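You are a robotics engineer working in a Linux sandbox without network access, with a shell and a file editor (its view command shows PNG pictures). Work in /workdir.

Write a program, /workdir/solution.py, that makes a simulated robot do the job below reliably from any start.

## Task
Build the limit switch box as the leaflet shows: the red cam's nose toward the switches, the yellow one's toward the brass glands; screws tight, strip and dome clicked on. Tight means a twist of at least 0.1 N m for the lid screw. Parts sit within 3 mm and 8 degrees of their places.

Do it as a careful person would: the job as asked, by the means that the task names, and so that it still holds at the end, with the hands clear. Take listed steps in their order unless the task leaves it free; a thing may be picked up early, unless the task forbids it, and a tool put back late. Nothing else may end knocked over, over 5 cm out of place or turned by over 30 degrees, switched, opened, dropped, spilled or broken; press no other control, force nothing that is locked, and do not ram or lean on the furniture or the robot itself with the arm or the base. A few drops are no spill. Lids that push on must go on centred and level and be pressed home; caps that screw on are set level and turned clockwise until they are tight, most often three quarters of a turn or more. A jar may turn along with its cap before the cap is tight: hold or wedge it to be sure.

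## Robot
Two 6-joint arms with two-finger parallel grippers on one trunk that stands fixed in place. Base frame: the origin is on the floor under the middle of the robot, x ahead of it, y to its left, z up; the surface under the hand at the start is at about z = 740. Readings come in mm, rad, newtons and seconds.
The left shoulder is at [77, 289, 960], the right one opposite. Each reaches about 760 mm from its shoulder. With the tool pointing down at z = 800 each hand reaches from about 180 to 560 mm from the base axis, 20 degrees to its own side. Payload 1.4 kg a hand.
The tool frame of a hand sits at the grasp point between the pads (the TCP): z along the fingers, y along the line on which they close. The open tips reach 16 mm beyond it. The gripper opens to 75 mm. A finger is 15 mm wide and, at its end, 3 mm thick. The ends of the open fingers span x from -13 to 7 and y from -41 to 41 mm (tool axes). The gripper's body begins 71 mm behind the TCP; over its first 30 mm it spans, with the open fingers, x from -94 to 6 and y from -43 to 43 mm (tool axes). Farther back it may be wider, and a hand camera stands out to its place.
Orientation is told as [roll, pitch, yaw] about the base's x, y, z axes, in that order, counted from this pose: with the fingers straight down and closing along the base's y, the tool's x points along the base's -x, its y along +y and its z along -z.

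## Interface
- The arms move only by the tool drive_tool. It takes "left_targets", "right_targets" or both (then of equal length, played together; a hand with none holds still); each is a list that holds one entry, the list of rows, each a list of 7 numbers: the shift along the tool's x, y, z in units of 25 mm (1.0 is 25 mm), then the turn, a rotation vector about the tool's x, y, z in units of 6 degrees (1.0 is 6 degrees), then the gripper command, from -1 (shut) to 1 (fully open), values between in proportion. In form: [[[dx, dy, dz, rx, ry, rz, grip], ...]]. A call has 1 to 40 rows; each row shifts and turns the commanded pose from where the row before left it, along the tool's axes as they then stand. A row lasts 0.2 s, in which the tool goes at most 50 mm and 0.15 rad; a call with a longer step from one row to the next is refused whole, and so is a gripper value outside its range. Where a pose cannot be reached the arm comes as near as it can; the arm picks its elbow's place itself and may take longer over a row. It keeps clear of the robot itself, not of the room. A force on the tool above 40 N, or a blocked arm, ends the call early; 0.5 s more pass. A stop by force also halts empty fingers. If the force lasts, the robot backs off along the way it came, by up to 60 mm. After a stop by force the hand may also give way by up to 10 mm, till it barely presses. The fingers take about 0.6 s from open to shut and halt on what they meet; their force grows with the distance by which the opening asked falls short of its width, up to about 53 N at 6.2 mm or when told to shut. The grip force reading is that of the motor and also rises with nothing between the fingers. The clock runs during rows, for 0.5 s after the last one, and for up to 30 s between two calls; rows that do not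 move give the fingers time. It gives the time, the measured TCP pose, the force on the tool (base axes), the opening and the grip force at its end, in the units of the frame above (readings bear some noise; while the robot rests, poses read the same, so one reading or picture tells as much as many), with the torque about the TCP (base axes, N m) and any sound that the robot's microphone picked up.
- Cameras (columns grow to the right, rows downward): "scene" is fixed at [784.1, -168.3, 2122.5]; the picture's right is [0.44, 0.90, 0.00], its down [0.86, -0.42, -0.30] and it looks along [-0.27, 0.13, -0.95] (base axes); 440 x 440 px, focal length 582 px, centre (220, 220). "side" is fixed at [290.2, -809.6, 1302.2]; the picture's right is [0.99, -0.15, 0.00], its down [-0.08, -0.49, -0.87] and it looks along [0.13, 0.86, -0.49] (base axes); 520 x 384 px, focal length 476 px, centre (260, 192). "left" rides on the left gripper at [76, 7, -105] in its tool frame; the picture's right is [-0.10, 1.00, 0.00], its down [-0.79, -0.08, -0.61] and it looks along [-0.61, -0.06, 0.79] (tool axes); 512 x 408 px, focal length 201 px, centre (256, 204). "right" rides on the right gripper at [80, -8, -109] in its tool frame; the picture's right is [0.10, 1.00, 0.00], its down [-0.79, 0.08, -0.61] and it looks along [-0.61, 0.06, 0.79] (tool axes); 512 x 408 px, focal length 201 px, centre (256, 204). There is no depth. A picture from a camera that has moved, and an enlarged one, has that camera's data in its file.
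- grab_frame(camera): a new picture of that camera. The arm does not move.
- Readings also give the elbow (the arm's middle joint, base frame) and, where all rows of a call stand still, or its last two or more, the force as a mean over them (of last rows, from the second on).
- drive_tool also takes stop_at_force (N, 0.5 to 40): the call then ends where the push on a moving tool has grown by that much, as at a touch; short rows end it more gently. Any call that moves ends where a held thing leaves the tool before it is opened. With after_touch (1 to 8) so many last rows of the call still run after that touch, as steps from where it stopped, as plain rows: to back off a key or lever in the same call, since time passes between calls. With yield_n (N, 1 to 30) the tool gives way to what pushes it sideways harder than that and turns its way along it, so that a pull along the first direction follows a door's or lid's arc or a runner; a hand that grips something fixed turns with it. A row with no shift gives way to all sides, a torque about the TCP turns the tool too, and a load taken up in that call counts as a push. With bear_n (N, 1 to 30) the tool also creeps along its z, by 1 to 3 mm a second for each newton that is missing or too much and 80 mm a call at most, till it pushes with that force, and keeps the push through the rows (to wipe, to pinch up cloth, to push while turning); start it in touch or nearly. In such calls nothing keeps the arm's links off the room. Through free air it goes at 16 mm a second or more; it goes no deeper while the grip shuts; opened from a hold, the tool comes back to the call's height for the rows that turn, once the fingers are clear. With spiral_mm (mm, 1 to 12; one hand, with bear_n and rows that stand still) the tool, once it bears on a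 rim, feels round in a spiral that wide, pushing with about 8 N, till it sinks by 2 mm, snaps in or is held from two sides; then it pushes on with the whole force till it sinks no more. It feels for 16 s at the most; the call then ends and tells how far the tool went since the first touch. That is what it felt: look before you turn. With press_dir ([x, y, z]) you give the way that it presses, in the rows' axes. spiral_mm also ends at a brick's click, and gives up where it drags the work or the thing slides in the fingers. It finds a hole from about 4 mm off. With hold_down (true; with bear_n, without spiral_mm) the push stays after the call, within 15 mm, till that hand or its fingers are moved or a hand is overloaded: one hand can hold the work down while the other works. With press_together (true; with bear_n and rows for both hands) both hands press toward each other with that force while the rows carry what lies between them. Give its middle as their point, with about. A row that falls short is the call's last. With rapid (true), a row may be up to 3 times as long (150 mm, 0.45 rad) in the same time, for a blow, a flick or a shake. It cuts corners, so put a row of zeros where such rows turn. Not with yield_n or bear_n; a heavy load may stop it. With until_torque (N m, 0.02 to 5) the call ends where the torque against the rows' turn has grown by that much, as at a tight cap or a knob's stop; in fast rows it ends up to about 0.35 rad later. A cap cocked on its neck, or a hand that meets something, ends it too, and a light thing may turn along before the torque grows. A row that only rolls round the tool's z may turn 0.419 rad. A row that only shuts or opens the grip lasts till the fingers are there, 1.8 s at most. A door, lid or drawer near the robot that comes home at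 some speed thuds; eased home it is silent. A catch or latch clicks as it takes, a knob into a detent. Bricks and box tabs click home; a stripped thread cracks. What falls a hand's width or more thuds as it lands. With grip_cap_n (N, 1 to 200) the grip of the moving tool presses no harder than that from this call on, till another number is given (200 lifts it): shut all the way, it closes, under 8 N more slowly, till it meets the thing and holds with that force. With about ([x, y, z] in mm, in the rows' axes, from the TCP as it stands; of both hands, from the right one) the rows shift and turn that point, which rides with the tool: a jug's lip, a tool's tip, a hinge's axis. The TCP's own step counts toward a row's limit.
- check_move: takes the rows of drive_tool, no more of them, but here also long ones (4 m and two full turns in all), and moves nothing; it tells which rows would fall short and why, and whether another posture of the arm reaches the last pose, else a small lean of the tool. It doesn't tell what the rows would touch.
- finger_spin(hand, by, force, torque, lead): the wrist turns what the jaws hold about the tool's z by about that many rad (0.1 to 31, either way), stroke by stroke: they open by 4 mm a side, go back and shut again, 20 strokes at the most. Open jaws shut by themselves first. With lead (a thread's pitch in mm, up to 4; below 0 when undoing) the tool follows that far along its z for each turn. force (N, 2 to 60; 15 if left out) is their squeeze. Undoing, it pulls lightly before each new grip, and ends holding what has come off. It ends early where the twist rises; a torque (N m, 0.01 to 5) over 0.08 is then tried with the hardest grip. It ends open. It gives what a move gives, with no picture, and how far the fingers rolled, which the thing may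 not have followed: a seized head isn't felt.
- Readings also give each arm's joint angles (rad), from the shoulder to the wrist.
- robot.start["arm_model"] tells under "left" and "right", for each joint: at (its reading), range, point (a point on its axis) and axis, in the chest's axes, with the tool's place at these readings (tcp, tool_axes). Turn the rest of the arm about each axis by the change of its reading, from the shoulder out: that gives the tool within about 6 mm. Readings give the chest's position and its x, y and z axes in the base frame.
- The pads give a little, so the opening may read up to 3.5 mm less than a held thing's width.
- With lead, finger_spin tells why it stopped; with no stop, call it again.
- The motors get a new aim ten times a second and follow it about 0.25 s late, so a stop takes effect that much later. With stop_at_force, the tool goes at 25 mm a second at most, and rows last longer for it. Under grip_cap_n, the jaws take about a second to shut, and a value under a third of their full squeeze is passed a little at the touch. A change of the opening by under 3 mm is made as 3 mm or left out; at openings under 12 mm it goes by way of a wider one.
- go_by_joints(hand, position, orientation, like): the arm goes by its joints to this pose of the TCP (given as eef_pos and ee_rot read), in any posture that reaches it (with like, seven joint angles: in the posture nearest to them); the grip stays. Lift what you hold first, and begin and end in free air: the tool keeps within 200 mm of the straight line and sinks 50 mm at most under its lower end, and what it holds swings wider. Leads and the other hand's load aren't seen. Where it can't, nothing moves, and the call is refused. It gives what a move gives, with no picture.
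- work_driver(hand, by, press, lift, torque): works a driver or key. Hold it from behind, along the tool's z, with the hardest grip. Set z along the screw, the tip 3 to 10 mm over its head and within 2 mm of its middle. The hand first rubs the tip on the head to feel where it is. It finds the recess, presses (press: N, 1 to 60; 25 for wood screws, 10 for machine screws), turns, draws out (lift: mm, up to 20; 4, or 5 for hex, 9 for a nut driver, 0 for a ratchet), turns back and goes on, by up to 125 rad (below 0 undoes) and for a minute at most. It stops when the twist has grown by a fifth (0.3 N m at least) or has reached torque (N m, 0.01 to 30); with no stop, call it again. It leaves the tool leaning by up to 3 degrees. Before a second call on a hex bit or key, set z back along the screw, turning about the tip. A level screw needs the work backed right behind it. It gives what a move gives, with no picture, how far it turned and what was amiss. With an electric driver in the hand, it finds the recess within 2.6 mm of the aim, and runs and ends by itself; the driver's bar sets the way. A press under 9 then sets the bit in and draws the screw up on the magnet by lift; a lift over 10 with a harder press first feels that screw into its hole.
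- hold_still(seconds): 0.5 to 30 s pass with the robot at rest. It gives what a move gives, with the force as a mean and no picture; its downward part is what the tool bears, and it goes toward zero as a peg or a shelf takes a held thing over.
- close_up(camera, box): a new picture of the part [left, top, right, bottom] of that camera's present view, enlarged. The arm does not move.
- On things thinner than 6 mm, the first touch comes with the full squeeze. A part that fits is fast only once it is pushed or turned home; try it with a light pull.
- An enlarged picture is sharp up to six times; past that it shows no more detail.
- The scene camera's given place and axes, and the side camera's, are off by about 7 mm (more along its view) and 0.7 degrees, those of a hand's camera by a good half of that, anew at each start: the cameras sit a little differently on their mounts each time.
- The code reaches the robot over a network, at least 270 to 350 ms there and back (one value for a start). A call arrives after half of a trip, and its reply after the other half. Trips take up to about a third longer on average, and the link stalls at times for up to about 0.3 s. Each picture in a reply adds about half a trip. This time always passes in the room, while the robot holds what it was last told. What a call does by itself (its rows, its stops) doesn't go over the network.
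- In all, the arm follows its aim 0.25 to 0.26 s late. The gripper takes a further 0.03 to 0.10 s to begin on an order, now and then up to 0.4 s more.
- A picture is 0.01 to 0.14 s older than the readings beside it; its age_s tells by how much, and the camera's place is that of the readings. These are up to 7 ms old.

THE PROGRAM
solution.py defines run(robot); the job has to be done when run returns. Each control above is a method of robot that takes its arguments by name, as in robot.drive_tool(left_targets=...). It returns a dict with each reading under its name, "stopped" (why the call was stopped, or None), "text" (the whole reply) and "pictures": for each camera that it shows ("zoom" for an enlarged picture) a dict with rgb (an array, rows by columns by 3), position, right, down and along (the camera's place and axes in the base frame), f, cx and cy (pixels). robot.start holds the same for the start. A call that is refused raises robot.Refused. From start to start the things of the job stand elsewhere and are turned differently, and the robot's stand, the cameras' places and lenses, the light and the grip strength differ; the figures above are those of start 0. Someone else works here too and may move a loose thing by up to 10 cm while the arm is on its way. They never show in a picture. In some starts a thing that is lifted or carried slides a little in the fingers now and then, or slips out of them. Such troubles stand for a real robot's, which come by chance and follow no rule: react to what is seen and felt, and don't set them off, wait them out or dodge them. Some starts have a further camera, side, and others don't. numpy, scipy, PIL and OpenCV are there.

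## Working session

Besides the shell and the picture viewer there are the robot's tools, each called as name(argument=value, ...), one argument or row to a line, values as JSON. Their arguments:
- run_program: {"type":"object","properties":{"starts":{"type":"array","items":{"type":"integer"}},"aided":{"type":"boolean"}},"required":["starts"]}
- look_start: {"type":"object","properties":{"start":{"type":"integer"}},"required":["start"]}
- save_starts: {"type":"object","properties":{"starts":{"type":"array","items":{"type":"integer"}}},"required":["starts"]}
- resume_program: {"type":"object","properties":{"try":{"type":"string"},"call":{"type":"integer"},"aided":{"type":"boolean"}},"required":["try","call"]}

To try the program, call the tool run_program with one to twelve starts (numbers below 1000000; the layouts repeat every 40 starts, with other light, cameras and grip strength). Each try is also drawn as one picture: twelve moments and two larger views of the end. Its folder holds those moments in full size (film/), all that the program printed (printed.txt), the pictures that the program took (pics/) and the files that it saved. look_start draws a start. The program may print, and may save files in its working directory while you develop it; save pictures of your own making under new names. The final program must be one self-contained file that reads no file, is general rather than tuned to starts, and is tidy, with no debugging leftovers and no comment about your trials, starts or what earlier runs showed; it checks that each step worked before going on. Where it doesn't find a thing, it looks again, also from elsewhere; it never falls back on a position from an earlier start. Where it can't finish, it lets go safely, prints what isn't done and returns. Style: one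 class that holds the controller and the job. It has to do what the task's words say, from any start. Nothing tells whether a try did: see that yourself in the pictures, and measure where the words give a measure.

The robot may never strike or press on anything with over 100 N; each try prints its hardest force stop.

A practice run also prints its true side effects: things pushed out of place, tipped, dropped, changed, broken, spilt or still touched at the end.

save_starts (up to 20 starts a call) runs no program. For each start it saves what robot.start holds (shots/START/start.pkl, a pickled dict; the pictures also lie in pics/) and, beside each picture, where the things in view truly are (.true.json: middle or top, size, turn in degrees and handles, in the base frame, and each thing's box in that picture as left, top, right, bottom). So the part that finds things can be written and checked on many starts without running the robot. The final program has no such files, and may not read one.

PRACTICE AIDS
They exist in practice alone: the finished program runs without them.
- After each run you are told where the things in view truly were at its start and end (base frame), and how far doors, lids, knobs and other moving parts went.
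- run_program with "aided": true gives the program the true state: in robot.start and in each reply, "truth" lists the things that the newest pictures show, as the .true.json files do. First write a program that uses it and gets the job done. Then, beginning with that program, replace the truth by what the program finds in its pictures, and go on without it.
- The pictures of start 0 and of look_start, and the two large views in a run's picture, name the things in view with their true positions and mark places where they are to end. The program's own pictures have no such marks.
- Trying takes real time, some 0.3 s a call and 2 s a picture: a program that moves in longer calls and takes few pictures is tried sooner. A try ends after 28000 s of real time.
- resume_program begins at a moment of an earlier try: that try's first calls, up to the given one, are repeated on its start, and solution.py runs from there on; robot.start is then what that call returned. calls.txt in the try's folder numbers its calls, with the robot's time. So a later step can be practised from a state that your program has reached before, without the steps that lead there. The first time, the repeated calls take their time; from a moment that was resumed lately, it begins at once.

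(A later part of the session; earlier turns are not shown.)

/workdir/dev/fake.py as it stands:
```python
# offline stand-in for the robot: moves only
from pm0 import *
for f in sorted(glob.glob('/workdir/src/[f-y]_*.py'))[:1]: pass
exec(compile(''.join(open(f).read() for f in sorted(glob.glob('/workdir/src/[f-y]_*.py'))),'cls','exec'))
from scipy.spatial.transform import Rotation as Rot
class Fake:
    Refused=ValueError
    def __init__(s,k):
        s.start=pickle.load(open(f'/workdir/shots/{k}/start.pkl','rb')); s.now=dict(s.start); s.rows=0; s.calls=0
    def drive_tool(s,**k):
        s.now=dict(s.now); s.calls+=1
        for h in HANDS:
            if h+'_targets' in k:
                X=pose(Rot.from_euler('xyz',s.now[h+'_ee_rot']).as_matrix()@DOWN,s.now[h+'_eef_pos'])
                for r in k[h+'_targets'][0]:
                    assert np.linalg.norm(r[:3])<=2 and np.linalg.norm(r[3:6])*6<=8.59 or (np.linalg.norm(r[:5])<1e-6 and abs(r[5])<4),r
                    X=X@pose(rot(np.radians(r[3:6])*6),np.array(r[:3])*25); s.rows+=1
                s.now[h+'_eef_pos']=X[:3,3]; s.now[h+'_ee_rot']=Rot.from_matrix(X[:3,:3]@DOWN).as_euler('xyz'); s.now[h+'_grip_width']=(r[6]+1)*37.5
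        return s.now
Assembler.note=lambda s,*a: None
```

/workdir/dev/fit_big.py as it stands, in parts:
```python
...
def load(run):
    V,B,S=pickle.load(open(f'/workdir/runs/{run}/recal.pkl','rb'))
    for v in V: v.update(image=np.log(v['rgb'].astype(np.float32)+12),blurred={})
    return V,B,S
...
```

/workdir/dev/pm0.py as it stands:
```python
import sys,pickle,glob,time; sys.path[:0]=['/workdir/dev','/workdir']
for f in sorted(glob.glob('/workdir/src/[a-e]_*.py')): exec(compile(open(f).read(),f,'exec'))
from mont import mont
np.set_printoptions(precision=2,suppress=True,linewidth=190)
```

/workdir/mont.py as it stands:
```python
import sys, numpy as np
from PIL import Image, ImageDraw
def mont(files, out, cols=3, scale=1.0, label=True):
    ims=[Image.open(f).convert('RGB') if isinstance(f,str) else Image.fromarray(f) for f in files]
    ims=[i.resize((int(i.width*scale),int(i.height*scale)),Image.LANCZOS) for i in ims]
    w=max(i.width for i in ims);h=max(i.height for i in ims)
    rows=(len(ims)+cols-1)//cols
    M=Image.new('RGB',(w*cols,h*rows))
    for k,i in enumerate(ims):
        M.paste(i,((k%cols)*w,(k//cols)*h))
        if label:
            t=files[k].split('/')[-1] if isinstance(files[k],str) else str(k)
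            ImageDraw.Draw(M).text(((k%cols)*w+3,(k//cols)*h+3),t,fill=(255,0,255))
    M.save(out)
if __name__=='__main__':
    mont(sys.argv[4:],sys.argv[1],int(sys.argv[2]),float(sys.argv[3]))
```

```bash
cd /workdir; cat src/k_screw.py src/m_job.py; cat dev/tail.py dev/full.py dev/res.py dev/ed.py dev/lg.sh
```

```text
    # ------------------------------------------------------------ driving the screws

    def plan_driver(self):
        """The grip for the driver. The nearer the hand is to its axis, the better the camera sees the screw."""
        X, best = self.things['driver']['X'], dict(cost=np.inf)
        for tilt, hand, twin in itertools.product(range(30, 66, 5), HANDS, KINDS['driver']['twins']):
            tool = X @ twin @ driver_hold(tilt)
            cost = ((tilt - 30) / 14) ** 2 + self.trouble(hand, np.array([tool, shifted(tool, 50 * UP)]), WIDE, (0, 45), ['driver']).max()
            if cost < best['cost'] and np.isfinite(self.trouble(hand, drawn_back(tool, HOVER, 'driver')[None], WIDE, [0], ['driver'])[0]):
                cost += max(self.plan_driving(hand, driver_hold(tilt), name)[0] for name in SCREWS)
                if cost < best['cost']:
                    best = dict(cost=cost, hand=hand, tool=driver_hold(tilt), width=42, twin=twin)
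        if np.isinf(best['cost']):
            raise RuntimeError('no grip takes the driver to the screws')
        return best

    def plan_driving(self, hand, hold, name):
        """A cost, the driver's seat in a screw, and the pose in which the other hand can hold the lid down."""
        box, helper = self.things['base']['X'], HANDS[hand == 'left']
        recess = apply(STEPS[name]['seat'], RECESS * UP)
        seats = pose(axis_turns(2, np.radians(np.arange(0, 360, 10))), recess)
        tools = box @ seats @ hold
        toward_box = unit((seats @ hold)[:, :2, 2]) @ unit(-recess[:2])
        costs = self.trouble(hand, tools, 42, (0, 55), ['driver']) + 3 * np.maximum(0.2 - toward_box, 0) ** 2
        rests = np.array([pose(rot_z(turn) @ rot_y(tilt) @ DOWN, (x, y, LID_TOP + 6 * np.sin(np.radians(abs(tilt))))) @ pose(at=-16 * UP)
                          for x in (-45, 45) for y in (-22, 0, 22) for tilt in range(-45, 46, 15) for turn in range(0, 360, 20)])
        rest_costs = (self.trouble(helper, box @ rests, 16, (8, 45), ())
                      + 1.4 - np.linalg.norm(rests[:, :2, 3] - recess[:2], axis=1) / 100)
        rests, rest_costs = rests[np.isfinite(rest_costs)], rest_costs[np.isfinite(rest_costs)]

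        def swept(arm, X, rise, own):
            q = motor_joints(self.arms[arm], np.stack([X, shifted(X, rise * UP)], -3))[0]
            return self.arm_balls(arm, q, own).reshape(*X.shape[:-2], 2 * len(own) + 20, 4)

        others, options = swept(helper, box @ rests, 45, hand_balls(16)[-40:]), []
        own = np.vstack([carried(inverse(hold), filling(KINDS['driver']['blocks'][:2])), hand_balls(42)[-40:]])
        for k in np.flatnonzero(np.isfinite(costs) & (len(rests) > 0)):
            room = between(others, swept(hand, tools[k], 55, own))
            total = np.where(room > 15, costs[k] + rest_costs + 4 * np.maximum(1 - room / 60, 0) ** 2, np.inf)
            options.append((total.min(), seats[k], rests[total.argmin()]))
        return min(options, key=lambda option: option[0], default=(np.inf, None, None))

    def hold_down(self, hand, rest):
        """Presses on the lid with the fingertips, since the driver would turn the loose box along."""
        self.set_grip(hand, 16)
        self.go_to(hand, self.things['base']['X'] @ shifted(rest, 45 * UP), alone=False)
        if not self.watch_box(hand, 12):
            raise RuntimeError('the box is not where it was')
        rest = self.things['base']['X'] @ rest
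        self.reach(hand, shifted(rest, 8 * UP), 3)
        self.glide(hand, shifted(rest, -6 * UP), 2)
        self.press(hand, 20)
        self.note('HOLD', gap(rest, self.tool(hand)) * [1, 1, 1, 57, 57, 57], self.now[f'{hand}_ft_force'])
        if np.linalg.norm(gap(rest, self.tool(hand))[:3]) > 10:
            raise RuntimeError(f'the {hand} hand slid off the lid')

    def tighten(self, name):
        """Drives a screw in till the clutch clicks. The driver runs as long as it is pressed."""
        if not self.load:
            self.pick('driver', self.plan_driver())
            self.things['stand']['X'] = self.load['home'] @ inverse(IN_STAND)
        hand, helper = self.load['hand'], HANDS[self.load['hand'] == 'left']
        cost, seat, rest = self.plan_driving(hand, inverse(self.load['G']), name)
        self.note('DRIVING', name, cost, angle(self.load['G'][:3, 2], -UP))
        if np.isinf(cost):
            raise RuntimeError(f'the driver does not reach the {name}')
        self.go_to(hand, self.over(seat, 55))
        self.hold_down(helper, rest)
        self.watch_load()
        self.reach(hand, self.over(seat, 20), 3)
        self.offset(seat, 8)
        self.line_up(seat, 8)
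        self.glide(hand, self.over(seat, -6), 0.7, 1.5)
        if np.hypot(*self.offset(seat)[:2]) > 3:
            raise RuntimeError(f'the driver missed the head of the {name}')
        self.press(hand, 12)
        for _ in range(15):
            self.note('running', (inverse(self.things['base']['X']) @ self.things['driver']['X'])[:3, 3] - seat[:3, 3], self.now[f'{hand}_ft_force'], self.now[f'{hand}_wrist_torque'])
            clicked = 'heard: click' in self.heard
            if clicked:
                break
            self.stand_still(hand, 1, press=12)
        self.press(hand, 0.5)
        self.glide(hand, self.over(seat, 8), 2, 1.5)
        self.glide(hand, self.over(seat, 55))
        self.back_off(helper)
        if not (clicked and self.confirm(hand, name, shifted(STEPS[name]['seat'], -THREAD * UP))):
            raise RuntimeError(f'the {name} did not come tight')

    def stow_driver(self):
        if self.load:
            hand, self.load['host'] = self.load['hand'], 'stand'
            self.watch_load()
            self.insert(IN_STAND, dict(entry=60, clear=62, click=False))
            self.let_go(HOVER)
            self.watch(hand, 'driver', 8)
        elif not self.inspect('driver'):
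            raise RuntimeError('the driver is not in its stand')

    # ------------------------------------------------------------ the job

    def back_off(self, hand):
        """Draws a hand straight up till it is clear of things. A load comes along, unless it sits fast."""
        self.press(hand, 0)
        if not self.held(hand) and self.opening[hand] < 10:
            self.set_grip(hand, self.width(hand) + 8)
        for pace in (4, 8, 8, 10, 10, 10):
            goal = shifted(self.tool(hand), 20 * UP)
            if self.room(hand, self.joints(hand)[None])[0] > MARGIN or motor_joints(self.arms[hand], goal)[1] < 0:
                break
            self.glide(hand, goal, pace, 1)
            if self.held(hand) and goal[2, 3] - self.tool(hand)[2, 3] > 16:
                self.press(hand, 0)
                self.let_go(20)
        self.aim[hand] = self.joints(hand)

    def recover(self):
        """After a mishap: draws the hands clear, sees where the box is, and lays a part that is still held aside."""
        for hand in sorted(set(HANDS) - self.parked, key=lambda hand: not self.held(hand)):
            self.back_off(hand)
        if self.load and self.load['name'] == 'base':
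            self.put_down(self.load['home'])
        if 'driver' in self.things:
            self.find_box()
        if self.load and self.load['name'] in STEPS:
            self.put_down(self.plan_aside())

    def persist(self, action, *arguments):
        """Tries an action till it works."""
        for attempt in range(TRIES):
            try:
                if attempt:
                    self.recover()
                return action(*arguments)
            except (RuntimeError, self.robot.Refused) as mishap:
                self.note('MISHAP', mishap)
                print(f'Mishap: {mishap}')
        raise RuntimeError(f'it went wrong {TRIES} times')

    def site_base(self):
        for _ in range(3):
            plan = self.plan_site()
            if not plan:
                return
            self.things['base']['firm'] = firmness(2, 1)
            self.pick('base', plan)
            self.put_down(plan['put'])
            if not self.watch_box(plan['hand'], 8):
                raise RuntimeError('the base does not stand where it was put')

    def fit(self, name):
        """Takes a part to its seat, by way of the table where it has to be gripped anew."""
        step = STEPS[name]
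        if name in self.things and self.things[name]['X'][2, 3] > TABLE + 35 and self.confirm(self.find_box(), name, step['seat']):
            return
        for _ in range(5):
            if name not in self.things:
                self.seek(name)
            elif name in self.tried:
                near = apply(self.things[name]['X'], model_of(step['kind'])['middle'])
                if near[2] > TABLE + 45 or not self.inspect(name):
                    self.seek(name, near)
            self.tried.add(name)
            plan = self.plan(name)
            self.note('PLAN', name, plan['hand'], plan['cost'], 'put' in plan, plan['width'], angle((plan.get('seat', plan.get('put')) @ plan['tool'])[:3, 2], -UP))
            self.pick(name, plan)
            if 'seat' in plan:
                if name in SCREWS:
                    plan['seat'] = self.point_down(name)
                self.insert(plan['seat'], step)
                self.let_go(step['clear'] + 30)
                if not self.confirm(plan['hand'], name, plan['seat']):
                    raise RuntimeError(f'the {name} is not seen in its seat')
                return
            self.put_down(plan['put'])
        raise RuntimeError(f'no grip takes the {name} to its seat')

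    def point_down(self, name):
        """Swings the held screw till it points along the fingers, and grips it hard. Returns the seat that suits the hold."""
        hand = self.load['hand']
        cost, lean = self.plan_lean(hand, name, self.load['G'])
        for _ in range(5):
            if np.isfinite(cost) and abs(leaning(self.load['G']) - lean) > 5:
                self.swing_screw(lean)
        self.set_grip(hand, 0, grip_cap_n=200)
        self.note('firm', self.width(hand), self.now[f'{hand}_grip_force'])
        cost, seats = self.seat_costs(hand, name, inverse(self.load['G'])[None], np.array([self.load['width']]))
        if np.isinf(cost[0]):
            raise RuntimeError(f'the {name} sits badly in the fingers')
        return seats[0]

    def leave(self):
        """Puts away what is still held, and takes the hands clear."""
        if self.load and self.load['name'] == 'driver':
            self.recover()
            self.stow_driver()
        elif self.load:
            self.recover()
        for hand in sorted(set(HANDS) - self.parked):
            self.back_off(hand)
            self.park(hand)

    def build(self):
        def fitting(*names):
            return [(f'fit the {name}', self.fit, name) for name in names]

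        todo = [('find the things', self.survey), ('set the base within reach', self.site_base), *fitting(*INSIDE),
                ('set the base within reach of the driver', self.site_base), *fitting('lid', *SCREWS),
                *[(f'tighten the {name}', self.tighten, name) for name in SCREWS],
                ('put the driver back', self.stow_driver), *fitting('drum', 'dome')]
        try:
            while todo:
                self.persist(*todo[0][1:])
                self.note('DONE', todo[0][0])
                del todo[0]
            print('The box is built.')
        except (RuntimeError, LookupError) as failure:
            print(f'Stopped, as {failure}. Not done:', '; '.join(words for words, *_ in todo))
        try:
            self.persist(self.leave)
        except (RuntimeError, LookupError) as failure:
            print(f'The hands could not be cleared, as {failure}.')


def run(robot):
    Assembler(robot).build()


# ================================================================ DEV
import pickle, time, os, traceback
np.set_printoptions(precision=2, suppress=True, linewidth=200)
NAMES = {'switch box base': 'base', 'micro switch': 'switch', 'switch spacer': 'spacer', 'terminal strip': 'strip', 'switch box lid': 'lid',
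         'lid screw': 'screw', 'beacon drum': 'drum', 'clear dome': 'dome', 'electric cross screwdriver': 'driver', 'red cam': 'red cam',
         'yellow cam': 'yellow cam', 'leaflet': 'leaflet'}
LOG = open('log.txt', 'a')


class Spy:
    def __init__(s, robot):
        s.r, s.start, s.n, s.Refused, s.truth, s.t = robot, robot.start, 0, robot.Refused, {}, 0
        s.keep(robot.start)

    def keep(s, reply):
        if reply.get('truth'):
            s.truth = reply['truth']

    def __getattr__(s, name):
        def call(**k):
            r = getattr(s.r, name)(**k)
            s.n += 1
            s.keep(r)
            s.t = r.get('time', s.t)
            if name != 'close_up':
                opts = {a: b for a, b in k.items() if not a.endswith('_targets')}
                odd = [l for l in r['text'].split('\n') if not l.startswith(('time', 'left_', 'right_', 'chest', 'truth')) and 'joints allow' not in l and 'stops so far' not in l]
                if r.get('stopped') or opts or any(odd):
                    print(f'   [{s.n}]', name, opts, r.get('stopped'), ' | '.join(odd)[:300], file=LOG, flush=True)
            return r
        return call


def note(self, *a):
    if a[0] == 'DONE': save_state(self, a[1].replace('fit the ', '').replace(' ', '_')); return
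    print(f'[{self.robot.n} {self.robot.t:.0f}s cpu{time.process_time():.0f}]', *[round(float(x), 2) if isinstance(x, (float, np.floating)) else x for x in a], file=LOG, flush=True)


Assembler.note = note
_look = Assembler.look


def look(self, hand, point, radius):
    view = _look(self, hand, point, radius)
    view['n'] = self.robot.n
    os.makedirs('views', exist_ok=True)
    keep = {k: v for k, v in view.items() if k not in ('image', 'blurred', 'rgb')}
    keep.update(jpg=cv2.imencode('.png', view['rgb'], [cv2.IMWRITE_PNG_COMPRESSION, 1])[1], things=self.things, load=self.load, point=point, radius=radius,
                tag=getattr(self, 'tag', ''), truth=self.robot.truth,
                state={k: v for k, v in self.__dict__.items() if k not in ('robot', 'now', 'lens', 'sightings')})
    pickle.dump(keep, open(f'views/{self.robot.n:04d}.pkl', 'wb'))
    return view


Assembler.look = look


def save_state(self, label):
    state = {k: v for k, v in self.__dict__.items() if k not in ('robot', 'now')}
    pickle.dump((state, self.robot.n), open(f'state_{label}.pkl', 'wb'))
    self.note('STATE', label)


def truth_things(robot):
    out = {}
    for t in robot.start['truth']:
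        if t['name'] in NAMES:
            out.setdefault(NAMES[t['name']], []).append(t)
    return out


def restore(robot, path, view=None):
    a = Assembler.__new__(Assembler); a.__dict__.update(pickle.load(open(path, 'rb'))[0]); a.robot, a.now = robot, robot.start
    if not hasattr(a, 'aim'): a.aim = {h: a.read(h) for h in HANDS}
    if not hasattr(a, 'tried'): a.tried = set()
    if not hasattr(a, 'pull'): a.pull = dict.fromkeys(HANDS, 0)
    if 'stand' not in a.things:
        X = a.things['driver']['X']; a.things['stand'] = dict(kind='stand', X=X, firm=firmness(5, 3)); a.things['driver'] = dict(kind='driver', X=X @ IN_STAND, firm=firmness(5, 3))
    a.things['base'].setdefault('firm', firmness(2, 1))
    if view: a.__dict__.update(pickle.load(open(view, 'rb'))['state'])
    if not hasattr(a, 'lead'): a.aim = {h: a.joints(h) for h in HANDS}; a.lead = dict.fromkeys(HANDS, np.zeros(6)); a.trim = dict(a.lead)
    return a


def run(robot):
    a = Assembler(Spy(robot))
    try:
        a.build()
    except Exception:
        a.note(traceback.format_exc()); print('CRASHED')
TRIES = 2

def run(robot):
    # dev/resume.txt: lines "start run label [stop label]"
    start = os.getcwd().split('start')[-1]
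    _, src, label, *stop = [l.split() for l in open('/workdir/dev/resume.txt') if l.split()[0] == start][-1]
    a = restore(Spy(robot), f'/workdir/runs/{src}_start{start}/state_{label}.pkl')
    order = ['find_the_things', 'set_the_base_within_reach', 'lower_switch', 'spacer', 'upper_switch', 'red_cam', 'yellow_cam', 'strip',
             'set_the_base_within_reach_of_the_driver', 'lid', 'first_screw', 'second_screw', 'tighten_the_first_screw', 'tighten_the_second_screw',
             'put_the_driver_back', 'drum', 'dome']
    count, persist = [0], Assembler.persist

    def skipping(self, *job):
        count[0] += 1
        if stop and count[0] > order.index(stop[0]) + 1: raise SystemError
        if count[0] > order.index(label) + 1:
            Assembler.note = note
            persist(self, *job)
    Assembler.persist = skipping; Assembler.note = lambda *a: None
    try:
        a.build()
    except SystemError:
        pass
    except Exception:
        a.note(traceback.format_exc()); print('CRASHED')
import os
os.chdir('/workdir')
def sub(f,a,b,n=1):
    s=open(f).read(); assert s.count(a)>=1,(f,a); open(f,'w').write(s.replace(a,b) if n==0 else s.replace(a,b,n))
def cut(f,a,b,new):
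    """replace from a up to (not including) b"""
    s=open(f).read(); i=s.index(a); j=s.index(b,i+1) if b else len(s); open(f,'w').write(s[:i]+new+s[j:])
#!/bin/bash
# lg.sh run [pattern to drop]
grep -v "${2:- load \| box }" /workdir/runs/$1/log.txt | sed 's/ cpu[0-9]*//; s/  */ /g' | cut -c1-${W:-150}
```

```bash
cd /workdir; for s in 52 53 44; do grep -E "STATE|MISHAP" runs/035_start$s/log.txt | cut -c1-110; echo; done; cat dev/pm.py | head -120; cat dev/t_plan.py
```

```text
[165 369s cpu34] STATE find_the_things
[165 369s cpu34] STATE set_the_base_within_reach
[201 431s cpu37] STATE lower_switch
[270 573s cpu42] STATE spacer
[338 713s cpu47] STATE upper_switch
[409 869s cpu55] STATE red_cam
[449 945s cpu59] STATE yellow_cam
[490 1014s cpu62] STATE strip
[515 1066s cpu63] STATE set_the_base_within_reach_of_the_driver
[554 1142s cpu66] STATE lid
[564 1176s cpu70] MISHAP the left arm was stopped on its way
[617 1299s cpu78] MISHAP the left arm was stopped on its way
[711 1474s cpu86] STATE first_screw
[750 1563s cpu92] MISHAP the left arm was stopped on its way
[838 1725s cpu99] STATE second_screw
[901 1855s cpu114] MISHAP the first screw did not come tight
[937 1929s cpu118] STATE tighten_the_first_screw
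[945 1957s cpu121] MISHAP the right arm was stopped on its way
[960 1999s cpu123] MISHAP the right arm was stopped on its way
[975 2049s cpu126] MISHAP the right arm was stopped on its way
[990 2092s cpu128] MISHAP the right arm was stopped on its way
[1005 2140s cpu131] MISHAP the right arm was stopped on its way
[1021 2191s cpu133] MISHAP the right arm was stopped on its way
[1037 2247s cpu136] MISHAP the right arm was stopped on its way

[165 374s cpu32] STATE find_the_things
[192 439s cpu35] STATE set_the_base_within_reach
[232 517s cpu37] STATE lower_switch
[270 600s cpu40] STATE spacer
[307 671s cpu43] STATE upper_switch
[357 773s cpu47] STATE red_cam
[410 881s cpu52] STATE yellow_cam
[483 1037s cpu60] STATE strip
[483 1037s cpu60] STATE set_the_base_within_reach_of_the_driver
[517 1110s cpu62] STATE lid
[557 1207s cpu68] MISHAP the left arm was stopped on its way
[627 1346s cpu74] STATE first_screw
[627 1346s cpu76] MISHAP the left arm found no way
[739 1588s cpu85] MISHAP the second screw is not seen in its seat
[749 1600s cpu85] STATE second_screw
[811 1740s cpu105] MISHAP the first screw did not come tight
[826 1784s cpu108] MISHAP the right arm was stopped on its way
[841 1831s cpu111] MISHAP the right arm was stopped on its way
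[855 1875s cpu114] MISHAP the right arm was stopped on its way
[870 1931s cpu116] MISHAP the right arm was stopped on its way
[886 1972s cpu120] MISHAP the left arm was stopped on its way
[889 1977s cpu120] MISHAP the left arm was stopped on its way

[169 401s cpu35] STATE find_the_things
[194 454s cpu37] STATE set_the_base_within_reach
[232 526s cpu40] STATE lower_switch
[295 656s cpu46] STATE spacer
[340 746s cpu49] STATE upper_switch
[387 828s cpu53] STATE red_cam
[431 912s cpu57] STATE yellow_cam
[477 1003s cpu60] STATE strip
[503 1062s cpu62] STATE set_the_base_within_reach_of_the_driver
[537 1130s cpu64] MISHAP the lid is not seen in its seat
[547 1147s cpu65] STATE lid
[557 1177s cpu67] MISHAP the right arm was stopped on its way
[609 1291s cpu73] MISHAP the left hand did not get where it should
[749 1553s cpu83] MISHAP the first screw is not seen in its seat
[758 1564s cpu83] STATE first_screw
[769 1599s cpu87] MISHAP the right arm was stopped on its way
[799 1668s cpu93] MISHAP the second screw slipped out of the fingers
[826 1722s cpu97] MISHAP the right arm was stopped on its way
[898 1846s cpu105] STATE second_screw
[921 1920s cpu118] MISHAP the right arm was stopped on its way
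[935 1966s cpu120] MISHAP the right arm was stopped on its way
[948 2002s cpu122] MISHAP the right arm was stopped on its way
[962 2044s cpu124] MISHAP the right arm was stopped on its way
[976 2089s cpu127] MISHAP the right arm was stopped on its way
[990 2137s cpu129] MISHAP the right arm was stopped on its way
[1003 2173s cpu132] MISHAP the right arm was stopped on its way

# parametric model fitting (offline)
from pm0 import *
import pickle
from mont import mont
def camof(p): return pose(np.array([p['right'],p['down'],p['along']]).T,p['position'])
def ortho(X):
    u,s,v=np.linalg.svd(X[:3,:3]); return pose(u@v,X[:3,3])
def draw(model,X,v,s=2,crop=None):
    im=cv2.resize(v['rgb'],None,fx=s,fy=s,interpolation=cv2.INTER_CUBIC)
    for m,x in (zip(model,X) if isinstance(model,list) else [(model,X)]):
        i=visible_edges(m,x,v,100000)[0]
        for u in project(v,apply(x,m['point'][i])):
            cv2.circle(im,(int(((u[0]+.5)*s-.5)*16),int(((u[1]+.5)*s-.5)*16)),12,(255,0,255) ,-1,cv2.LINE_AA,4)
    return im
def refine(build,P,free,spacing,items,widths=(1.5,1,.7,.5,.35,.25,.2,.15),prior=1.0,verbose=True):
    """items: list of [X, [views]] ; each with its own free pose"""
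    P=dict(P); P0=dict(P); n=len(free)
    for w in widths:
        M=shape(build(P),spacing); D=[]
        for k in free:
            Q=dict(P); Q[k]+=0.01; D.append((shape(build(Q),spacing,M['layout'])['point']-M['point'])/0.01)
        D=np.array(D)
        for rep in range(2):
            A=np.eye(n)*prior; b=prior*np.array([P0[k]-P[k] for k in free]); back=[]
            M=shape(build(P),spacing,M['layout'])
            for it in items:
                X=it[0]; H=np.zeros((6+n,6+n)); g=np.zeros(6+n)
                for v in it[1]:
                    m=match_edges(M,X,v,2.5*w,3000)
                    if not m: continue
                    pts=apply(X,M['point'][m['index']]); e,t,sl,q=edge_errors(m,pts,w)
                    J=np.c_[sl,cross(pts-X[:3,3],sl),np.einsum('kij,ij->ik',D[:,m['index']],sl@X[:3,:3])]
                    H+=(J.T*t)@J; g+=(J.T*t)@e
                if len(it)>2: H[:6,:6]+=it[2][1]; g[:6]+=it[2][1]@gap(X,it[2][0])
                Hi=np.linalg.inv(H[:6,:6]+np.diag([1,1,1,300,300,300])*.02/w**2)
                A+=H[6:,6:]-H[6:,:6]@Hi@H[:6,6:]; b+=g[6:]-H[6:,:6]@Hi@g[:6]; back.append((Hi,H[:6,6:],g[:6]))
            d=np.linalg.solve(A,b)
            for k,x in zip(free,d): P[k]+=x
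            for it,(Hi,B,g) in zip(items,back): it[0]=nudged(it[0],Hi@(g-B@d))
    if verbose: print({k:round(float(v),2) for k,v in P.items()})
    return P
def section(items,curve,ur,vr,ts,M=None,s=12,name=''):
    """edge evidence in the (u,v) section; curve(u,v,t)->xyz in the object's frame"""
    u=np.arange(ur[0]*s,ur[1]*s)/s; v=np.arange(vr[1]*s,vr[0]*s,-1)/s
    U,V=np.meshgrid(u[::2],v[::2]); acc=np.zeros(U.shape); cnt=np.zeros(U.shape)+1e-3
    for it in items:
        X=it[0]
        for w in it[1]:
            g=cv2.GaussianBlur(w['image'].mean(2),(0,0),.6); gx=cv2.Sobel(g,cv2.CV_32F,1,0)/8; gy=cv2.Sobel(g,cv2.CV_32F,0,1)/8
            tot=0; n=0
            for t in ts:
                p=project(w,apply(X,np.stack(curve(U,V,t+0*U),-1))); q=project(w,apply(X,np.stack(curve(U,V,t+.01+0*U),-1)))
                d=unit(q-p); m=p.astype(np.float32); ok=in_frame(w,p,2)
                tot=tot+ok*(cv2.remap(gx,m,None,1)*-d[...,1]+cv2.remap(gy,m,None,1)*d[...,0]); n=n+ok
            a=np.abs(tot)/np.maximum(n,1); acc+=a/(a+.03)*(n>0); cnt+=n>0
    a=acc/cnt; a=(a-a.min())/(a.max()-a.min()); im=cv2.resize((a**1.5*255).astype(np.uint8),(len(u),len(v)),interpolation=cv2.INTER_CUBIC); im=np.dstack([im]*3); o=im.copy()
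    for g in range(int(np.ceil(ur[0]/2))*2,int(ur[1]),2):
        c=int((g-ur[0])*s); cv2.line(o,(c,0),(c,len(v)),(0,120,255),1)
        if g%4==0:
            for z in(im,o): cv2.putText(z,str(g),(c+1,len(v)-3),0,.35,(255,255,0))
    for g in range(int(np.ceil(vr[0]/2))*2,int(vr[1]),2):
        r=int((vr[1]-g)*s); cv2.line(o,(0,r),(len(u),r),(0,120,255),1)
        if g%4==0:
            for z in(im,o): cv2.putText(z,str(g),(0,r-1),0,.35,(255,255,0))
    im=cv2.addWeighted(im,.75,o,.25,0); cv2.putText(im,name,(40,12),0,.45,(0,255,0)); return im
def loaditems():
    D=pickle.load(open('/workdir/dev/kin.pkl','rb')); items=[]; cache={}
    for x in D:
        if x['run'] not in cache: cache={x['run']:pickle.load(open(f"/workdir/runs/{x['run']}/shots.pkl",'rb'))[0]}
        p=cache[x['run']][x['n']]; v=make_view(p,x['C']); v['x']=x; items.append([x['X'],[v]])
    return items
def loadview(run,n):
    k=pickle.load(open(f'/workdir/runs/{run}/views/{n:04d}.pkl','rb')); rgb=cv2.imdecode(k.pop('jpg'),1)
    return dict(k,rgb=rgb,image=np.log(rgb.astype(np.float32)+12),blurred={})
def allviews(run,tag=None):
    out=[]
    for f in sorted(glob.glob(f'/workdir/runs/{run}/views/*.pkl')):
        if tag is None or pickle.load(open(f,'rb'))['tag']==tag: out.append(loadview(run,int(f[-8:-4])))
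    return out
def state(run,label): return pickle.load(open(f'/workdir/runs/{run}/state_{label}.pkl','rb'))[0]
def at_view(run,n):
    """An Assembler in the state in which it took view n."""
    from fake import Assembler, Fake, Rot
    v=loadview(run,n); f=Fake(int(run.split('start')[1])%40); a=Assembler(f); a.__dict__.update(v['state'])
    for h in HANDS:
        X=v['read'] if h==v['hand'] else forward(a.arms[h],a.aim[h])[0]
        f.now[h+'_eef_pos']=X[:3,3]; f.now[h+'_ee_rot']=Rot.from_matrix(X[:3,:3]@DOWN).as_euler('xyz'); f.now[h+'_grip_width']=a.load['width'] if a.held(h) else a.opening[h]
    f.now.update(text='',stopped=None); a.now=f.now
    return a,v
np.set_printoptions(precision=2,suppress=True,linewidth=180)
def nearest(a,h,q,opening=20,n=3):
    own=hand_balls(opening); b=a.arm_balls(h,q,own); out=[]
    for name,X,bl in [('trunk',np.eye(4),TRUNK)]+[(k,t['X'],KINDS[t['kind']]['blocks']) for k,t in a.things.items()]:
        d=distance(bl,apply(inverse(X),b[:,:3]))-b[:,3]; out.append((round(float(d.min()),1),name,int(d.argmin()-len(own)+len(GRIPPER))))
    return sorted(out)[:n]
import sys; sys.path.insert(0,'/workdir/dev')
from pm import *
from fake import Assembler, Fake
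for run in sys.argv[1:]:
    s=int(run[9:]); a=Assembler(Fake(s%40)); S=state(run,'survey'); a.__dict__.update(S); out=''
    for n in STEPS:
        if n not in a.things: continue
        out+=f' |{n}:'; t0=time.time()
        for k in range(4):
            try: p=a.plan(n)
            except RuntimeError as e: out+=' NONE'; break
            if 'seat' in p: T=p['seat']@p['tool']; out+=f" {p['hand'][0]} {p['cost']:.1f} w{p['width']:.0f} t{angle(T[:3,2],-UP)*np.sign(T[2,0]):.0f}"; break
            out+=f" {p['hand'][0]}-put({p['cost']:.0f})"; Y=p['put']; K=KINDS[STEPS[n]['kind']]
            R=min((swing(Y[:3,:3]@tw[:3,:3]@r[2],UP) for r in K['rests'] for tw in K['twins']),key=lambda R:np.linalg.norm(rotvec(R)))
            a.things[n]['X']=pose(R@Y[:3,:3],Y[:3,3])
        if time.time()-t0>4: out+=f' {time.time()-t0:.0f}s'
        a.things[n]['X']=a.things['base']['X']@STEPS[n]['seat']
    print(s,out)
```

```bash
cd /workdir; W=260 dev/lg.sh 035_start52 | sed -n '/STATE second_screw/,$p' | head -90
```

```text
[838 1725s] STATE second_screw
[841 1741s] watch driver 1.08 0.98 [-1. 0.47 0.91]
[844 1749s] watch driver 1.09 0.68 [ 0.93 -0.88 -0.53]
[846 1753s] watch driver 1.2 0.55 [ 1.84 0.05 -0.96]
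 [848] drive_tool {'grip_cap_n': 200} None 
[848 1758s] grip driver 41.9 42 51.6 [-0.68 -0.25 0.12]
[850 1765s] sag [ 0.41 -0.55 -2.51 0.12 0.34 0.06] [-0.5, -0.3, -3.6]
[852 1765s] SLID [ 1.8 0.39 -2.29 -0.27 1.26 -0.1 ]
[852 1765s] DRIVING first screw 1.15 31.27
[860 1795s] HOLD [-3.87 -4.1 -3.51 -0.79 -0.15 0.59] [-0.5, -0.7, 19.4]
[862 1795s] SLID [ 0.11 -0.06 -0.5 -0.34 -0.14 -0.63]
[866 1800s] OFFSET [ 1.52 -1.1 23.81 -1.09 0.04 0.01] [0.9, -1.7, -2.1]
[870 1805s] OFFSET [-0.48 0.78 6.32 -0.38 0.56 -0.73] [-0.1, 0.1, -3.4]
[874 1810s] OFFSET [-0.24 0.42 8.09 0.26 0.3 -0.02] [0.3, 0.5, -2.4]
[878 1817s] OFFSET [ 2.47 -1.2 1.29 -0.15 -1.08 -0.49] [-0.5, -0.5, 0.6]
[879 1822s] running [ 6.11 -2.56 -1.83] [-0.3, -0.4, 6.5] [0.03, -0.01, 0.01]
[880 1823s] running [ 6.17 -2.15 -2.63] [0.0, 0.1, 5.1] [-0.01, -0.07, 0.0]
[881 1824s] running [ 5.96 -2.25 -3.11] [-0.3, -0.8, 4.3] [-0.12, -0.08, 0.02]
[882 1825s] running [ 6.24 -2.42 -3.4 ] [0.8, -0.4, 3.9] [-0.1, -0.11, -0.04]
[883 1826s] running [ 6.19 -2.44 -3.79] [0.4, -1.1, 3.7] [-0.1, -0.14, 0.01]
[884 1827s] running [ 6.09 -2.18 -4.19] [0.3, -1.5, 3.7] [-0.13, -0.13, -0.01]
[885 1828s] running [ 6.09 -2.18 -4.49] [0.5, -1.4, 3.5] [-0.14, -0.1, 0.03]
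[886 1829s] running [ 6.09 -2.18 -4.69] [1.4, -1.4, 3.7] [-0.11, -0.12, 0.0]
[887 1830s] running [ 6.4 -2.43 -4.98] [1.4, -1.6, 2.3] [-0.14, -0.12, -0.02]
[888 1831s] running [ 6.4 -2.43 -5.18] [1.2, -0.8, 0.6] [-0.14, -0.14, 0.01]
[889 1832s] running [ 6.09 -2.63 -6.05] [0.1, -1.8, 1.9] [-0.14, -0.14, 0.01]
[890 1833s] running [ 6.05 -2.72 -5.95] [0.8, -1.6, 2.3] [-0.19, -0.17, 0.02]
[891 1834s] running [ 6.05 -2.72 -5.95] [-0.1, -1.0, 2.7] [-0.14, -0.12, 0.04]
[892 1835s] running [ 6.05 -2.72 -5.95] [0.3, -1.0, 2.8] [-0.15, -0.11, -0.01]
[893 1836s] running [ 6.13 -2.76 -5.95] [0.8, -0.8, 3.0] [-0.15, -0.16, 0.02]
[901 1855s] MISHAP the first screw did not come tight
[907 1866s] DRIVING first screw 1.24 32.3
[914 1891s] HOLD [ 1.29 -2.41 -2.62 -0.96 -0.96 -0.25] [-0.7, -1.3, 19.6]
[916 1891s] SLID [-0.33 -0.21 1.51 0.31 0.13 0.6 ]
[919 1896s] SLID [-0.48 -0.06 -0.35 -0.14 -0.4 -0.47]
[920 1896s] OFFSET [ 1.82 -1.18 22.06 -0.3 0.05 0.42] [-0.7, 0.7, -3.4]
[924 1901s] OFFSET [ 0.38 -0.07 7.27 -0.94 -0.02 0.33] [-0.4, 0.7, -3.3]
[928 1908s] OFFSET [-0.09 0.32 -2.83 -0.28 0.11 -0.01] [0.4, -0.7, -2.4]
 [929] drive_tool {} None heard: click
[929 1913s] running [ 3.52 -2.39 -6.26] [-1.4, -0.6, 5.9] [-0.18, -0.01, 0.32]
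[937 1929s] CONFIRM first screw 0.85 [-0.26 -0.22 0.63 0.04 -0.09 -0.02]
[937 1929s] STATE tighten_the_first_screw
[937 1929s] DRIVING second screw 0.94 31.19
 [945] drive_tool {} None right hand out of reach, approached as far as the arm can: row 11 (row 11: the arm would meet the robot's body; short by 4.0 mm and 0.017 rad)
[945 1957s] MISHAP the right arm was stopped on its way
[952 1974s] DRIVING second screw 0.93 31.19
 [960] drive_tool {} None right hand out of reach, approached as far as the arm can: row 10 (row 10: the arm would meet the robot's body; short by 4.0 mm and 0.017 rad)
[960 1999s] MISHAP the right arm was stopped on its way
[967 2019s] DRIVING second screw 0.93 31.19
 [975] drive_tool {} None right hand out of reach, approached as far as the arm can: row 12 (row 12: the arm would meet the robot's body; short by 6.0 mm and 0.017 rad)
[975 2049s] MISHAP the right arm was stopped on its way
[982 2067s] DRIVING second screw 0.93 31.19
 [990] drive_tool {} None right hand out of reach, approached as far as the arm can: row 12 (row 12: the arm would meet the robot's body; short by 8.0 mm and 0.017 rad)
[990 2092s] MISHAP the right arm was stopped on its way
[997 2110s] DRIVING second screw 0.92 31.19
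 [1005] drive_tool {} None right hand out of reach, approached as far as the arm can: row 11 (row 11: the arm would meet the robot's body; short by 4.0 mm and 0.017 rad)
[1005 2140s] MISHAP the right arm was stopped on its way
[1012 2158s] DRIVING second screw 0.93 31.19
 [1021] drive_tool {} None right hand out of reach, approached as far as the arm can: row 11 (row 11: the arm would meet the robot's body; short by 6.0 mm and 0.017 rad)
[1021 2191s] MISHAP the right arm was stopped on its way
[1028 2211s] DRIVING second screw 0.94 31.19
 [1037] drive_tool {} None right hand out of reach, approached as far as the arm can: row 11 (row 11: the arm would meet the robot's body; short by 4.0 mm and 0.017 rad)
[1037 2247s] MISHAP the right arm was stopped on its way
[1046 2266s] SLID [-0.23 -0.22 6.09 -0.07 -0.5 -0.36]
[1049 2272s] SLID [ 0.07 -0.05 -0.43 0.29 -0.01 0.41]
[1049 2272s] OFFSET [ 1.13 0.63 94.13 -0.08 0.2 -0.44] [2.4, 0.0, -2.1]
[1052 2276s] OFFSET [ 2.14 -0.84 71.22 -0.17 -0.09 0.06] [1.3, -0.3, -2.9]
[1056 2284s] OFFSET [-0.1 -0.11 64.69 -0.06 0.1 0.02] [-0.1, -1.5, -2.7]
[1060 2292s] OFFSET [ 2.85 -0.51 53.43 -0.23 -1.42 -0.05] [1.5, -0.2, -2.2]
[1063 2298s] OFFSET [-2.39 1.09 35.2 0.06 1.08 -0.28] [1.0, 0.5, -3.7]
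[1066 2303s] OFFSET [-1.82 0.2 19.62 -0.12 0.49 -0.21] [-1.9, -0.1, -3.1]
[1069 2307s] OFFSET [-1.81 1.15 3.01 -0.05 0.32 -0.01] [0.3, 1.0, -3.5]
[1072 2310s] OFFSET [-2.51 0.73 1.45 -0.03 0.43 0.04] [0.7, -0.6, 0.0]
[1075 2312s] OFFSET [-2.49 0.39 1.34 -0.04 0.41 0.06] [-1.2, -0.9, -1.8]
[1079 2319s] watch driver 1.08 1.56 [-4.16 -0.72 0.37]
```

```bash
cd /workdir; cat dev/t_chk.py dev/exp7.py dev/fake.py; W=300 dev/lg.sh 035_start52 | sed -n '/STATE lid/,/STATE first_screw/p' | head -50
```

```text
from pm import *
import re,collections
np.set_printoptions(precision=1,suppress=True,linewidth=180)
body,pair=[],[];why=collections.Counter()
for s in (0,1):
    arms,out=pickle.load(open(f'/workdir/runs/036_start{s}/check.pkl','rb'))
    for h,qs,o,t in out:
        m=re.search(r'\(row (\d+): ([^;]*)',t); why[m[2] if m else t[:30]]+=1
        if m and int(m[1])>8:
            k=int(m[1])-1; q=(qs[k-1]+qs[k-2])/2
            if 'body' in m[2]: body.append((arms[h],q))
            if 'other' in m[2] and o is not None: pair.append((arms[h],q,arms[HANDS[h=='left']],o))
own=hand_balls(WIDE)
def balls(arm,q):
    X,l=link_balls(arm,q); return np.concatenate([carried(X,own),l],-2)
if __name__=='__main__':
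    print(why,len(body),len(pair))
    by=collections.defaultdict(list)
    for arm,q in body:
        b=balls(arm,q); d=distance(TRUNK,b[:,:3])-b[:,3]; k=d.argmin(); by[k-len(own)+len(GRIPPER)].append((d[k],*b[k,:3]))
    for k,v in sorted(by.items()): v=np.array(v); print(k,len(v),np.percentile(v[:,0],[0,20,50,80,100]))
    by=collections.defaultdict(list)
    for arm,q,arm2,o in pair:
        a,b=balls(arm,q),balls(arm2,o); d=np.linalg.norm(a[:,None,:3]-b[:,:3],axis=-1)-a[:,3:]-b[:,3]; i,j=np.unravel_index(d.argmin(),d.shape)
        by[tuple(sorted((int(i-len(own)+len(GRIPPER)),int(j-len(own)+len(GRIPPER)))))].append(d.min())
    print(np.percentile(sum(by.values(),[]),[0,20,50,80,95,100]))
    for k,v in sorted(by.items()):
        if len(v)>3 or max(v)>20: print(k,len(v),np.percentile(v,[0,50,100]))


def run(robot):
    a = Assembler(Spy(robot))
    for h in HANDS: a.park(h)
    rng = np.random.default_rng(int(os.getcwd().split('start')[-1])); out = []
    own = hand_balls(WIDE)

    def balls(h, q):
        X, links = link_balls(a.arms[h], q)
        return np.concatenate([carried(X, own), links], -2)

    def ask(h, qs, other):
        path = forward(a.arms[h], np.vstack([a.aim[h], qs]))[0]
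        rows = [np.round([*(s[:3, 3] / 25), *(np.degrees(rotvec(s)) / 6), 1], 5).tolist() for s in inverse(path[:-1]) @ path[1:]]
        try:
            r = robot.check_move(**{f'{h}_targets': [rows]})
            out.append((h, qs, other, r['text']))
        except robot.Refused as e:
            print(e)

    def sample(h, box, n=4000):
        p = rng.uniform(*box, (n, 3))
        R = axis_turns(2, rng.uniform(0, 6.3, n)) @ axis_turns(1, rng.uniform(-0.9, 0.9, n)) @ DOWN
        q, s = backward(a.arms[h], pose(R, p))
        return q[s > 0.06]

    t0 = time.time()
    for h in HANDS:
        q = sample(h, ([140, -500, 750], [400, 500, 900]), 20000)
        c = clearance(balls(h, q), [(np.eye(4), TRUNK)], 0)
        q = q[(c < -15) & (c > -45)]; n = 0
        for g in q:
            X = forward(a.arms[h], g)[0]
            qs, s = backward(a.arms[h], shifted(np.tile(X, (33, 1, 1)), np.linspace(110, 0, 33)[:, None] * unit([1, 0, rng.uniform(0, 0.7)])))
            if s.min() > 0.05:
                ask(h, np.vstack([np.linspace(a.aim[h], qs[0], 8)[1:-1], qs]), None); n += 1
            if n > 70: break
    print(len(out), time.time() - t0, out[0][3], out[1][3])
    for k in range(4):
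        o = HANDS[k % 2]; h = HANDS[1 - k % 2]
        q = sample(o, ([260, -80, 930], [400, 120, 1000]))
        for g in q[a.room(o, q) > 25]:
            if a.travel(o, g): break
        ob = balls(o, a.joints(o)); q = sample(h, ([230, -150, 830], [480, 180, 900]), 8000)
        c = np.array([between(balls(h, g)[-40:], ob[-40:]) for g in q]); n = 0
        for g in q[(c < -15) & (c > -50)]:
            X = forward(a.arms[h], g)[0]
            qs, s = backward(a.arms[h], shifted(np.tile(X, (33, 1, 1)), np.linspace(130, 0, 33)[:, None] * np.array([0, 1 if h == 'left' else -1, 0])))
            if s.min() > 0.05:
                ask(h, np.vstack([np.linspace(a.aim[h], qs[0], 8)[1:-1], qs]), a.joints(o)); n += 1
            if n > 25: break
    pickle.dump((a.arms, out), open('check.pkl', 'wb')); print(len(out), time.time() - t0)
# offline stand-in for the robot: moves only
from pm0 import *
for f in sorted(glob.glob('/workdir/src/[f-y]_*.py'))[:1]: pass
exec(compile(''.join(open(f).read() for f in sorted(glob.glob('/workdir/src/[f-y]_*.py'))),'cls','exec'))
from scipy.spatial.transform import Rotation as Rot
class Fake:
    Refused=ValueError
    def __init__(s,k):
        s.start=pickle.load(open(f'/workdir/shots/{k}/start.pkl','rb')); s.now=dict(s.start); s.rows=0; s.calls=0
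    def drive_tool(s,**k):
        s.now=dict(s.now); s.calls+=1
        for h in HANDS:
            if h+'_targets' in k:
                X=pose(Rot.from_euler('xyz',s.now[h+'_ee_rot']).as_matrix()@DOWN,s.now[h+'_eef_pos'])
                for r in k[h+'_targets'][0]:
                    assert np.linalg.norm(r[:3])<=2 and np.linalg.norm(r[3:6])*6<=8.59 or (np.linalg.norm(r[:5])<1e-6 and abs(r[5])<4),r
                    X=X@pose(rot(np.radians(r[3:6])*6),np.array(r[:3])*25); s.rows+=1
                s.now[h+'_eef_pos']=X[:3,3]; s.now[h+'_ee_rot']=Rot.from_matrix(X[:3,:3]@DOWN).as_euler('xyz'); s.now[h+'_grip_width']=(r[6]+1)*37.5
        return s.now
Assembler.note=lambda s,*a: None
[554 1142s] STATE lid
[554 1142s] PLAN first screw left 7.31 True 11.0 12.0
[558 1162s] watch first screw 0.77 0.29 [-0.48 1.43 -0.12]
[560 1167s] watch first screw 0.8 0.36 [ 1.47 0.55 -0.19]
[562 1171s] watch first screw 0.83 0.11 [-0.5 -0.09 0.04]
 [564] drive_tool {'grip_cap_n': 200} stopped in row 2 (left hand): the held thing left the tool; the commanded pose is now the measured one stopped in row 2 (left hand): the held thing left the tool; the commanded pose is now the measured one
[564 1176s] MISHAP the left arm was stopped on its way
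[578 1203s] inspect first screw 0.75 [216.7 -39.97 746.24] 68.15 78.62
[578 1203s] PLAN first screw left 7.1 True 11.0 12.0
[582 1221s] watch first screw 0.73 0.21 [-1.51 3.63 -0.32]
[585 1228s] watch first screw 0.83 0.68 [-0.31 -0.13 0.75]
[587 1232s] watch first screw 0.88 0.32 [-0.2 -0.48 0.34]
 [589] drive_tool {'grip_cap_n': 200} None 
[589 1237s] grip first screw 10.1 11.0 5.7 [-0.19 -0.08 -0. ]
[591 1241s] sag [-0.12 0.93 -2.84 0.17 0.07 -0.06] [0.5, -0.1, -0.4]
[596 1256s] lower 5 6.79 [0.9, 0.0, -0.5]
[597 1258s] lower 2 4.01 [-0.1, -0.4, 0.1]
[598 1260s] lower -1 1.52 [-1.1, -0.1, 0.1]
[599 1261s] lower -4 -1.42 [-1.1, 0.3, 0.9]
[600 1263s] lower -7 -1.83 [0.4, 0.7, 2.3]
[608 1277s] inspect first screw 0.84 [368.62 305.89 752.33] -162.95 78.12
[608 1277s] PLAN first screw left 2.77 False 11.0 75.0
[611 1285s] watch first screw 0.88 2.73 [-0.63 -0.51 -1.8 ]
[613 1290s] watch first screw 0.91 0.55 [0.18 0.12 0.3 ]
[615 1294s] watch first screw 0.88 0.72 [-0.23 0.02 0.28]
 [617] drive_tool {'grip_cap_n': 200} stopped in row 2 (left hand): the held thing left the tool; the commanded pose is now the measured one stopped in row 2 (left hand): the held thing left the tool; the commanded pose is now the measured one
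[617 1299s] MISHAP the left arm was stopped on its way
[630 1329s] inspect first screw 0.82 [369.33 306.43 751.6 ] -71.97 77.92
[630 1329s] PLAN first screw left 2.38 False 11.0 75.0
[633 1334s] watch first screw 0.85 1.22 [-1.21 -0.16 -1.22]
[636 1341s] watch first screw 0.91 1.22 [ 0. -0. 0.56]
[638 1345s] watch first screw 0.86 0.47 [ 0.08 -0.79 0.25]
 [640] drive_tool {'grip_cap_n': 200} None 
[640 1350s] grip first screw 10.1 11.0 6.8 [ 0.17 -0.85 0.57]
[642 1354s] sag [-0.58 0.37 -2.35 -0.12 0.35 0.08] [-0.1, 0.0, -0.6]
[654 1378s] push 2 6.35 [ 36.6 0.09 110.92] [-1.1, -0.8, -1.1]
[655 1379s] push 6 0.81 [ 30.99 -0.67 113.29] [-1.4, 1.0, 0.8]
[656 1381s] push 7.31 -1.4 [ 28.78 0.19 112.78] [-1.5, -0.3, 0.5]
[659 1384s] UPEND 0 7.58 [ 0.29 -0.1 12.34]
[665 1396s] push 2 0.57 [ 30.46 -0.97 112.54] [-1.0, 0.3, -0.8]
[668 1400s] UPEND 0 5.57 [ 0.69 -0.05 12.82]
[674 1410s] push 2 -0.02 [ 29.86 -1. 112.51] [-1.1, 0.5, -0.4]
[677 1414s] UPEND 0 5.1 [ 0.71 -0.05 12.8 ]
[683 1425s] push 2 0.28 [ 30.14 0.15 112.86] [-0.9, 0.4, 0.4]
[686 1429s] UPEND 0 4.79 [ 0.7 -0.04 12.81]
 [687] drive_tool {'grip_cap_n': 200} None 
[687 1432s] firm 9.6 47.5
[690 1439s] OFFSET [-2.37 -0.68 55.79 0.34 -0.1 0.14] [0.9, -1.4, 1.6]
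[693 1444s] OFFSET [-1.02 -0.15 33.57 0.47 0.52 -0. ] [-0.4, 0.3, -0.1]
[696 1449s] OFFSET [-0.62 0.75 13.09 -0.08 0.85 -0.14] [0.9, -1.9, -0.1]
```

```bash
cd /workdir; ls shots/8 shots/8/pics; python3 -c "
import json,glob
seen={}
for f in sorted(glob.glob('shots/8/pics/*.true.json')):
    d=json.load(open(f))
    for t in (d if isinstance(d,list) else d.get('things',d)):
        seen[(t['name'],str(t.get('middle',t.get('top'))))]={k:v for k,v in t.items() if k not in('box','name')}
for k,v in seen.items(): print(k[0],v)
"; cat dev/pm0.py; ls runs | wc -l; du -sh runs; df -h /workdir | tail -1
```

```text
shots/8:
pics
start.pkl

shots/8/pics:
000_left.json
000_left.png
000_left.true.json
000_right.json
000_right.png
000_right.true.json
000_scene.json
000_scene.png
000_scene.true.json
000_side.json
000_side.png
000_side.true.json
switch box base {'centre': [451.0, -66.0, 796.0], 'size': [175.0, 93.0, 113.0], 'yaw': 175.0, 'tilt': 0, 'foot_top_z': [740.0, 853.0]}
micro switch {'centre': [386.0, 84.0, 754.0], 'size': [28.0, 28.0, 10.0], 'yaw': -86.0, 'tilt': 4, 'foot_top_z': [747.0, 760.0]}
switch spacer {'centre': [424.0, 316.0, 743.0], 'size': [12.0, 28.0, 6.0], 'yaw': 131.0, 'tilt': 0, 'foot_top_z': [740.0, 746.0]}
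red cam {'centre': [429.0, 167.0, 756.0], 'size': [29.0, 23.0, 16.0], 'yaw': -178.0, 'tilt': 0, 'foot_top_z': [748.0, 764.0]}
yellow cam {'centre': [613.0, 25.0, 748.0], 'size': [29.0, 23.0, 16.0], 'yaw': -21.0, 'tilt': 0, 'foot_top_z': [740.0, 756.0]}
switch box lid {'centre': [509.0, -469.0, 774.0], 'size': [175.0, 88.0, 57.0], 'yaw': 26.0, 'tilt': 6, 'foot_top_z': [739.0, 808.0]}
beacon drum {'centre': [388.0, -187.0, 752.0], 'size': [38.0, 38.0, 24.0], 'yaw': 15.0, 'tilt': 0, 'foot_top_z': [740.0, 764.0]}
terminal strip {'centre': [674.0, 167.0, 748.0], 'size': [14.0, 48.0, 16.0], 'yaw': -127.0, 'tilt': 0, 'foot_top_z': [740.0, 756.0]}
lid screw {'centre': [267.0, -407.0, 744.0], 'size': [11.0, 11.0, 19.0], 'yaw': 75.0, 'tilt': 78, 'foot_top_z': [736.0, 752.0]}
clear dome {'centre': [279.0, -236.0, 755.0], 'size': [49.0, 49.0, 30.0], 'yaw': 173.0, 'tilt': 0, 'foot_top_z': [740.0, 769.0]}
electric cross screwdriver {'centre': [579.0, 119.0, 899.0], 'size': [42.0, 42.0, 134.0], 'yaw': -95.0, 'tilt': 0, 'foot_top_z': [832.0, 966.0]}
way bar (green end pushed in: it drives in; red: o {'centre': [574.0, 119.0, 848.0], 'moves': 'slides', 'axis': [-1.0, 0.09, -0.01], 'now': 5.0, 'shut_open': [-5.0, 5.0]}
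import sys,pickle,glob,time; sys.path[:0]=['/workdir/dev','/workdir']
for f in sorted(glob.glob('/workdir/src/[a-e]_*.py')): exec(compile(open(f).read(),f,'exec'))
from mont import mont
np.set_printoptions(precision=2,suppress=True,linewidth=190)
72
4.0G	runs
/dev/vda        252G  5.6G   76G   7% /
```

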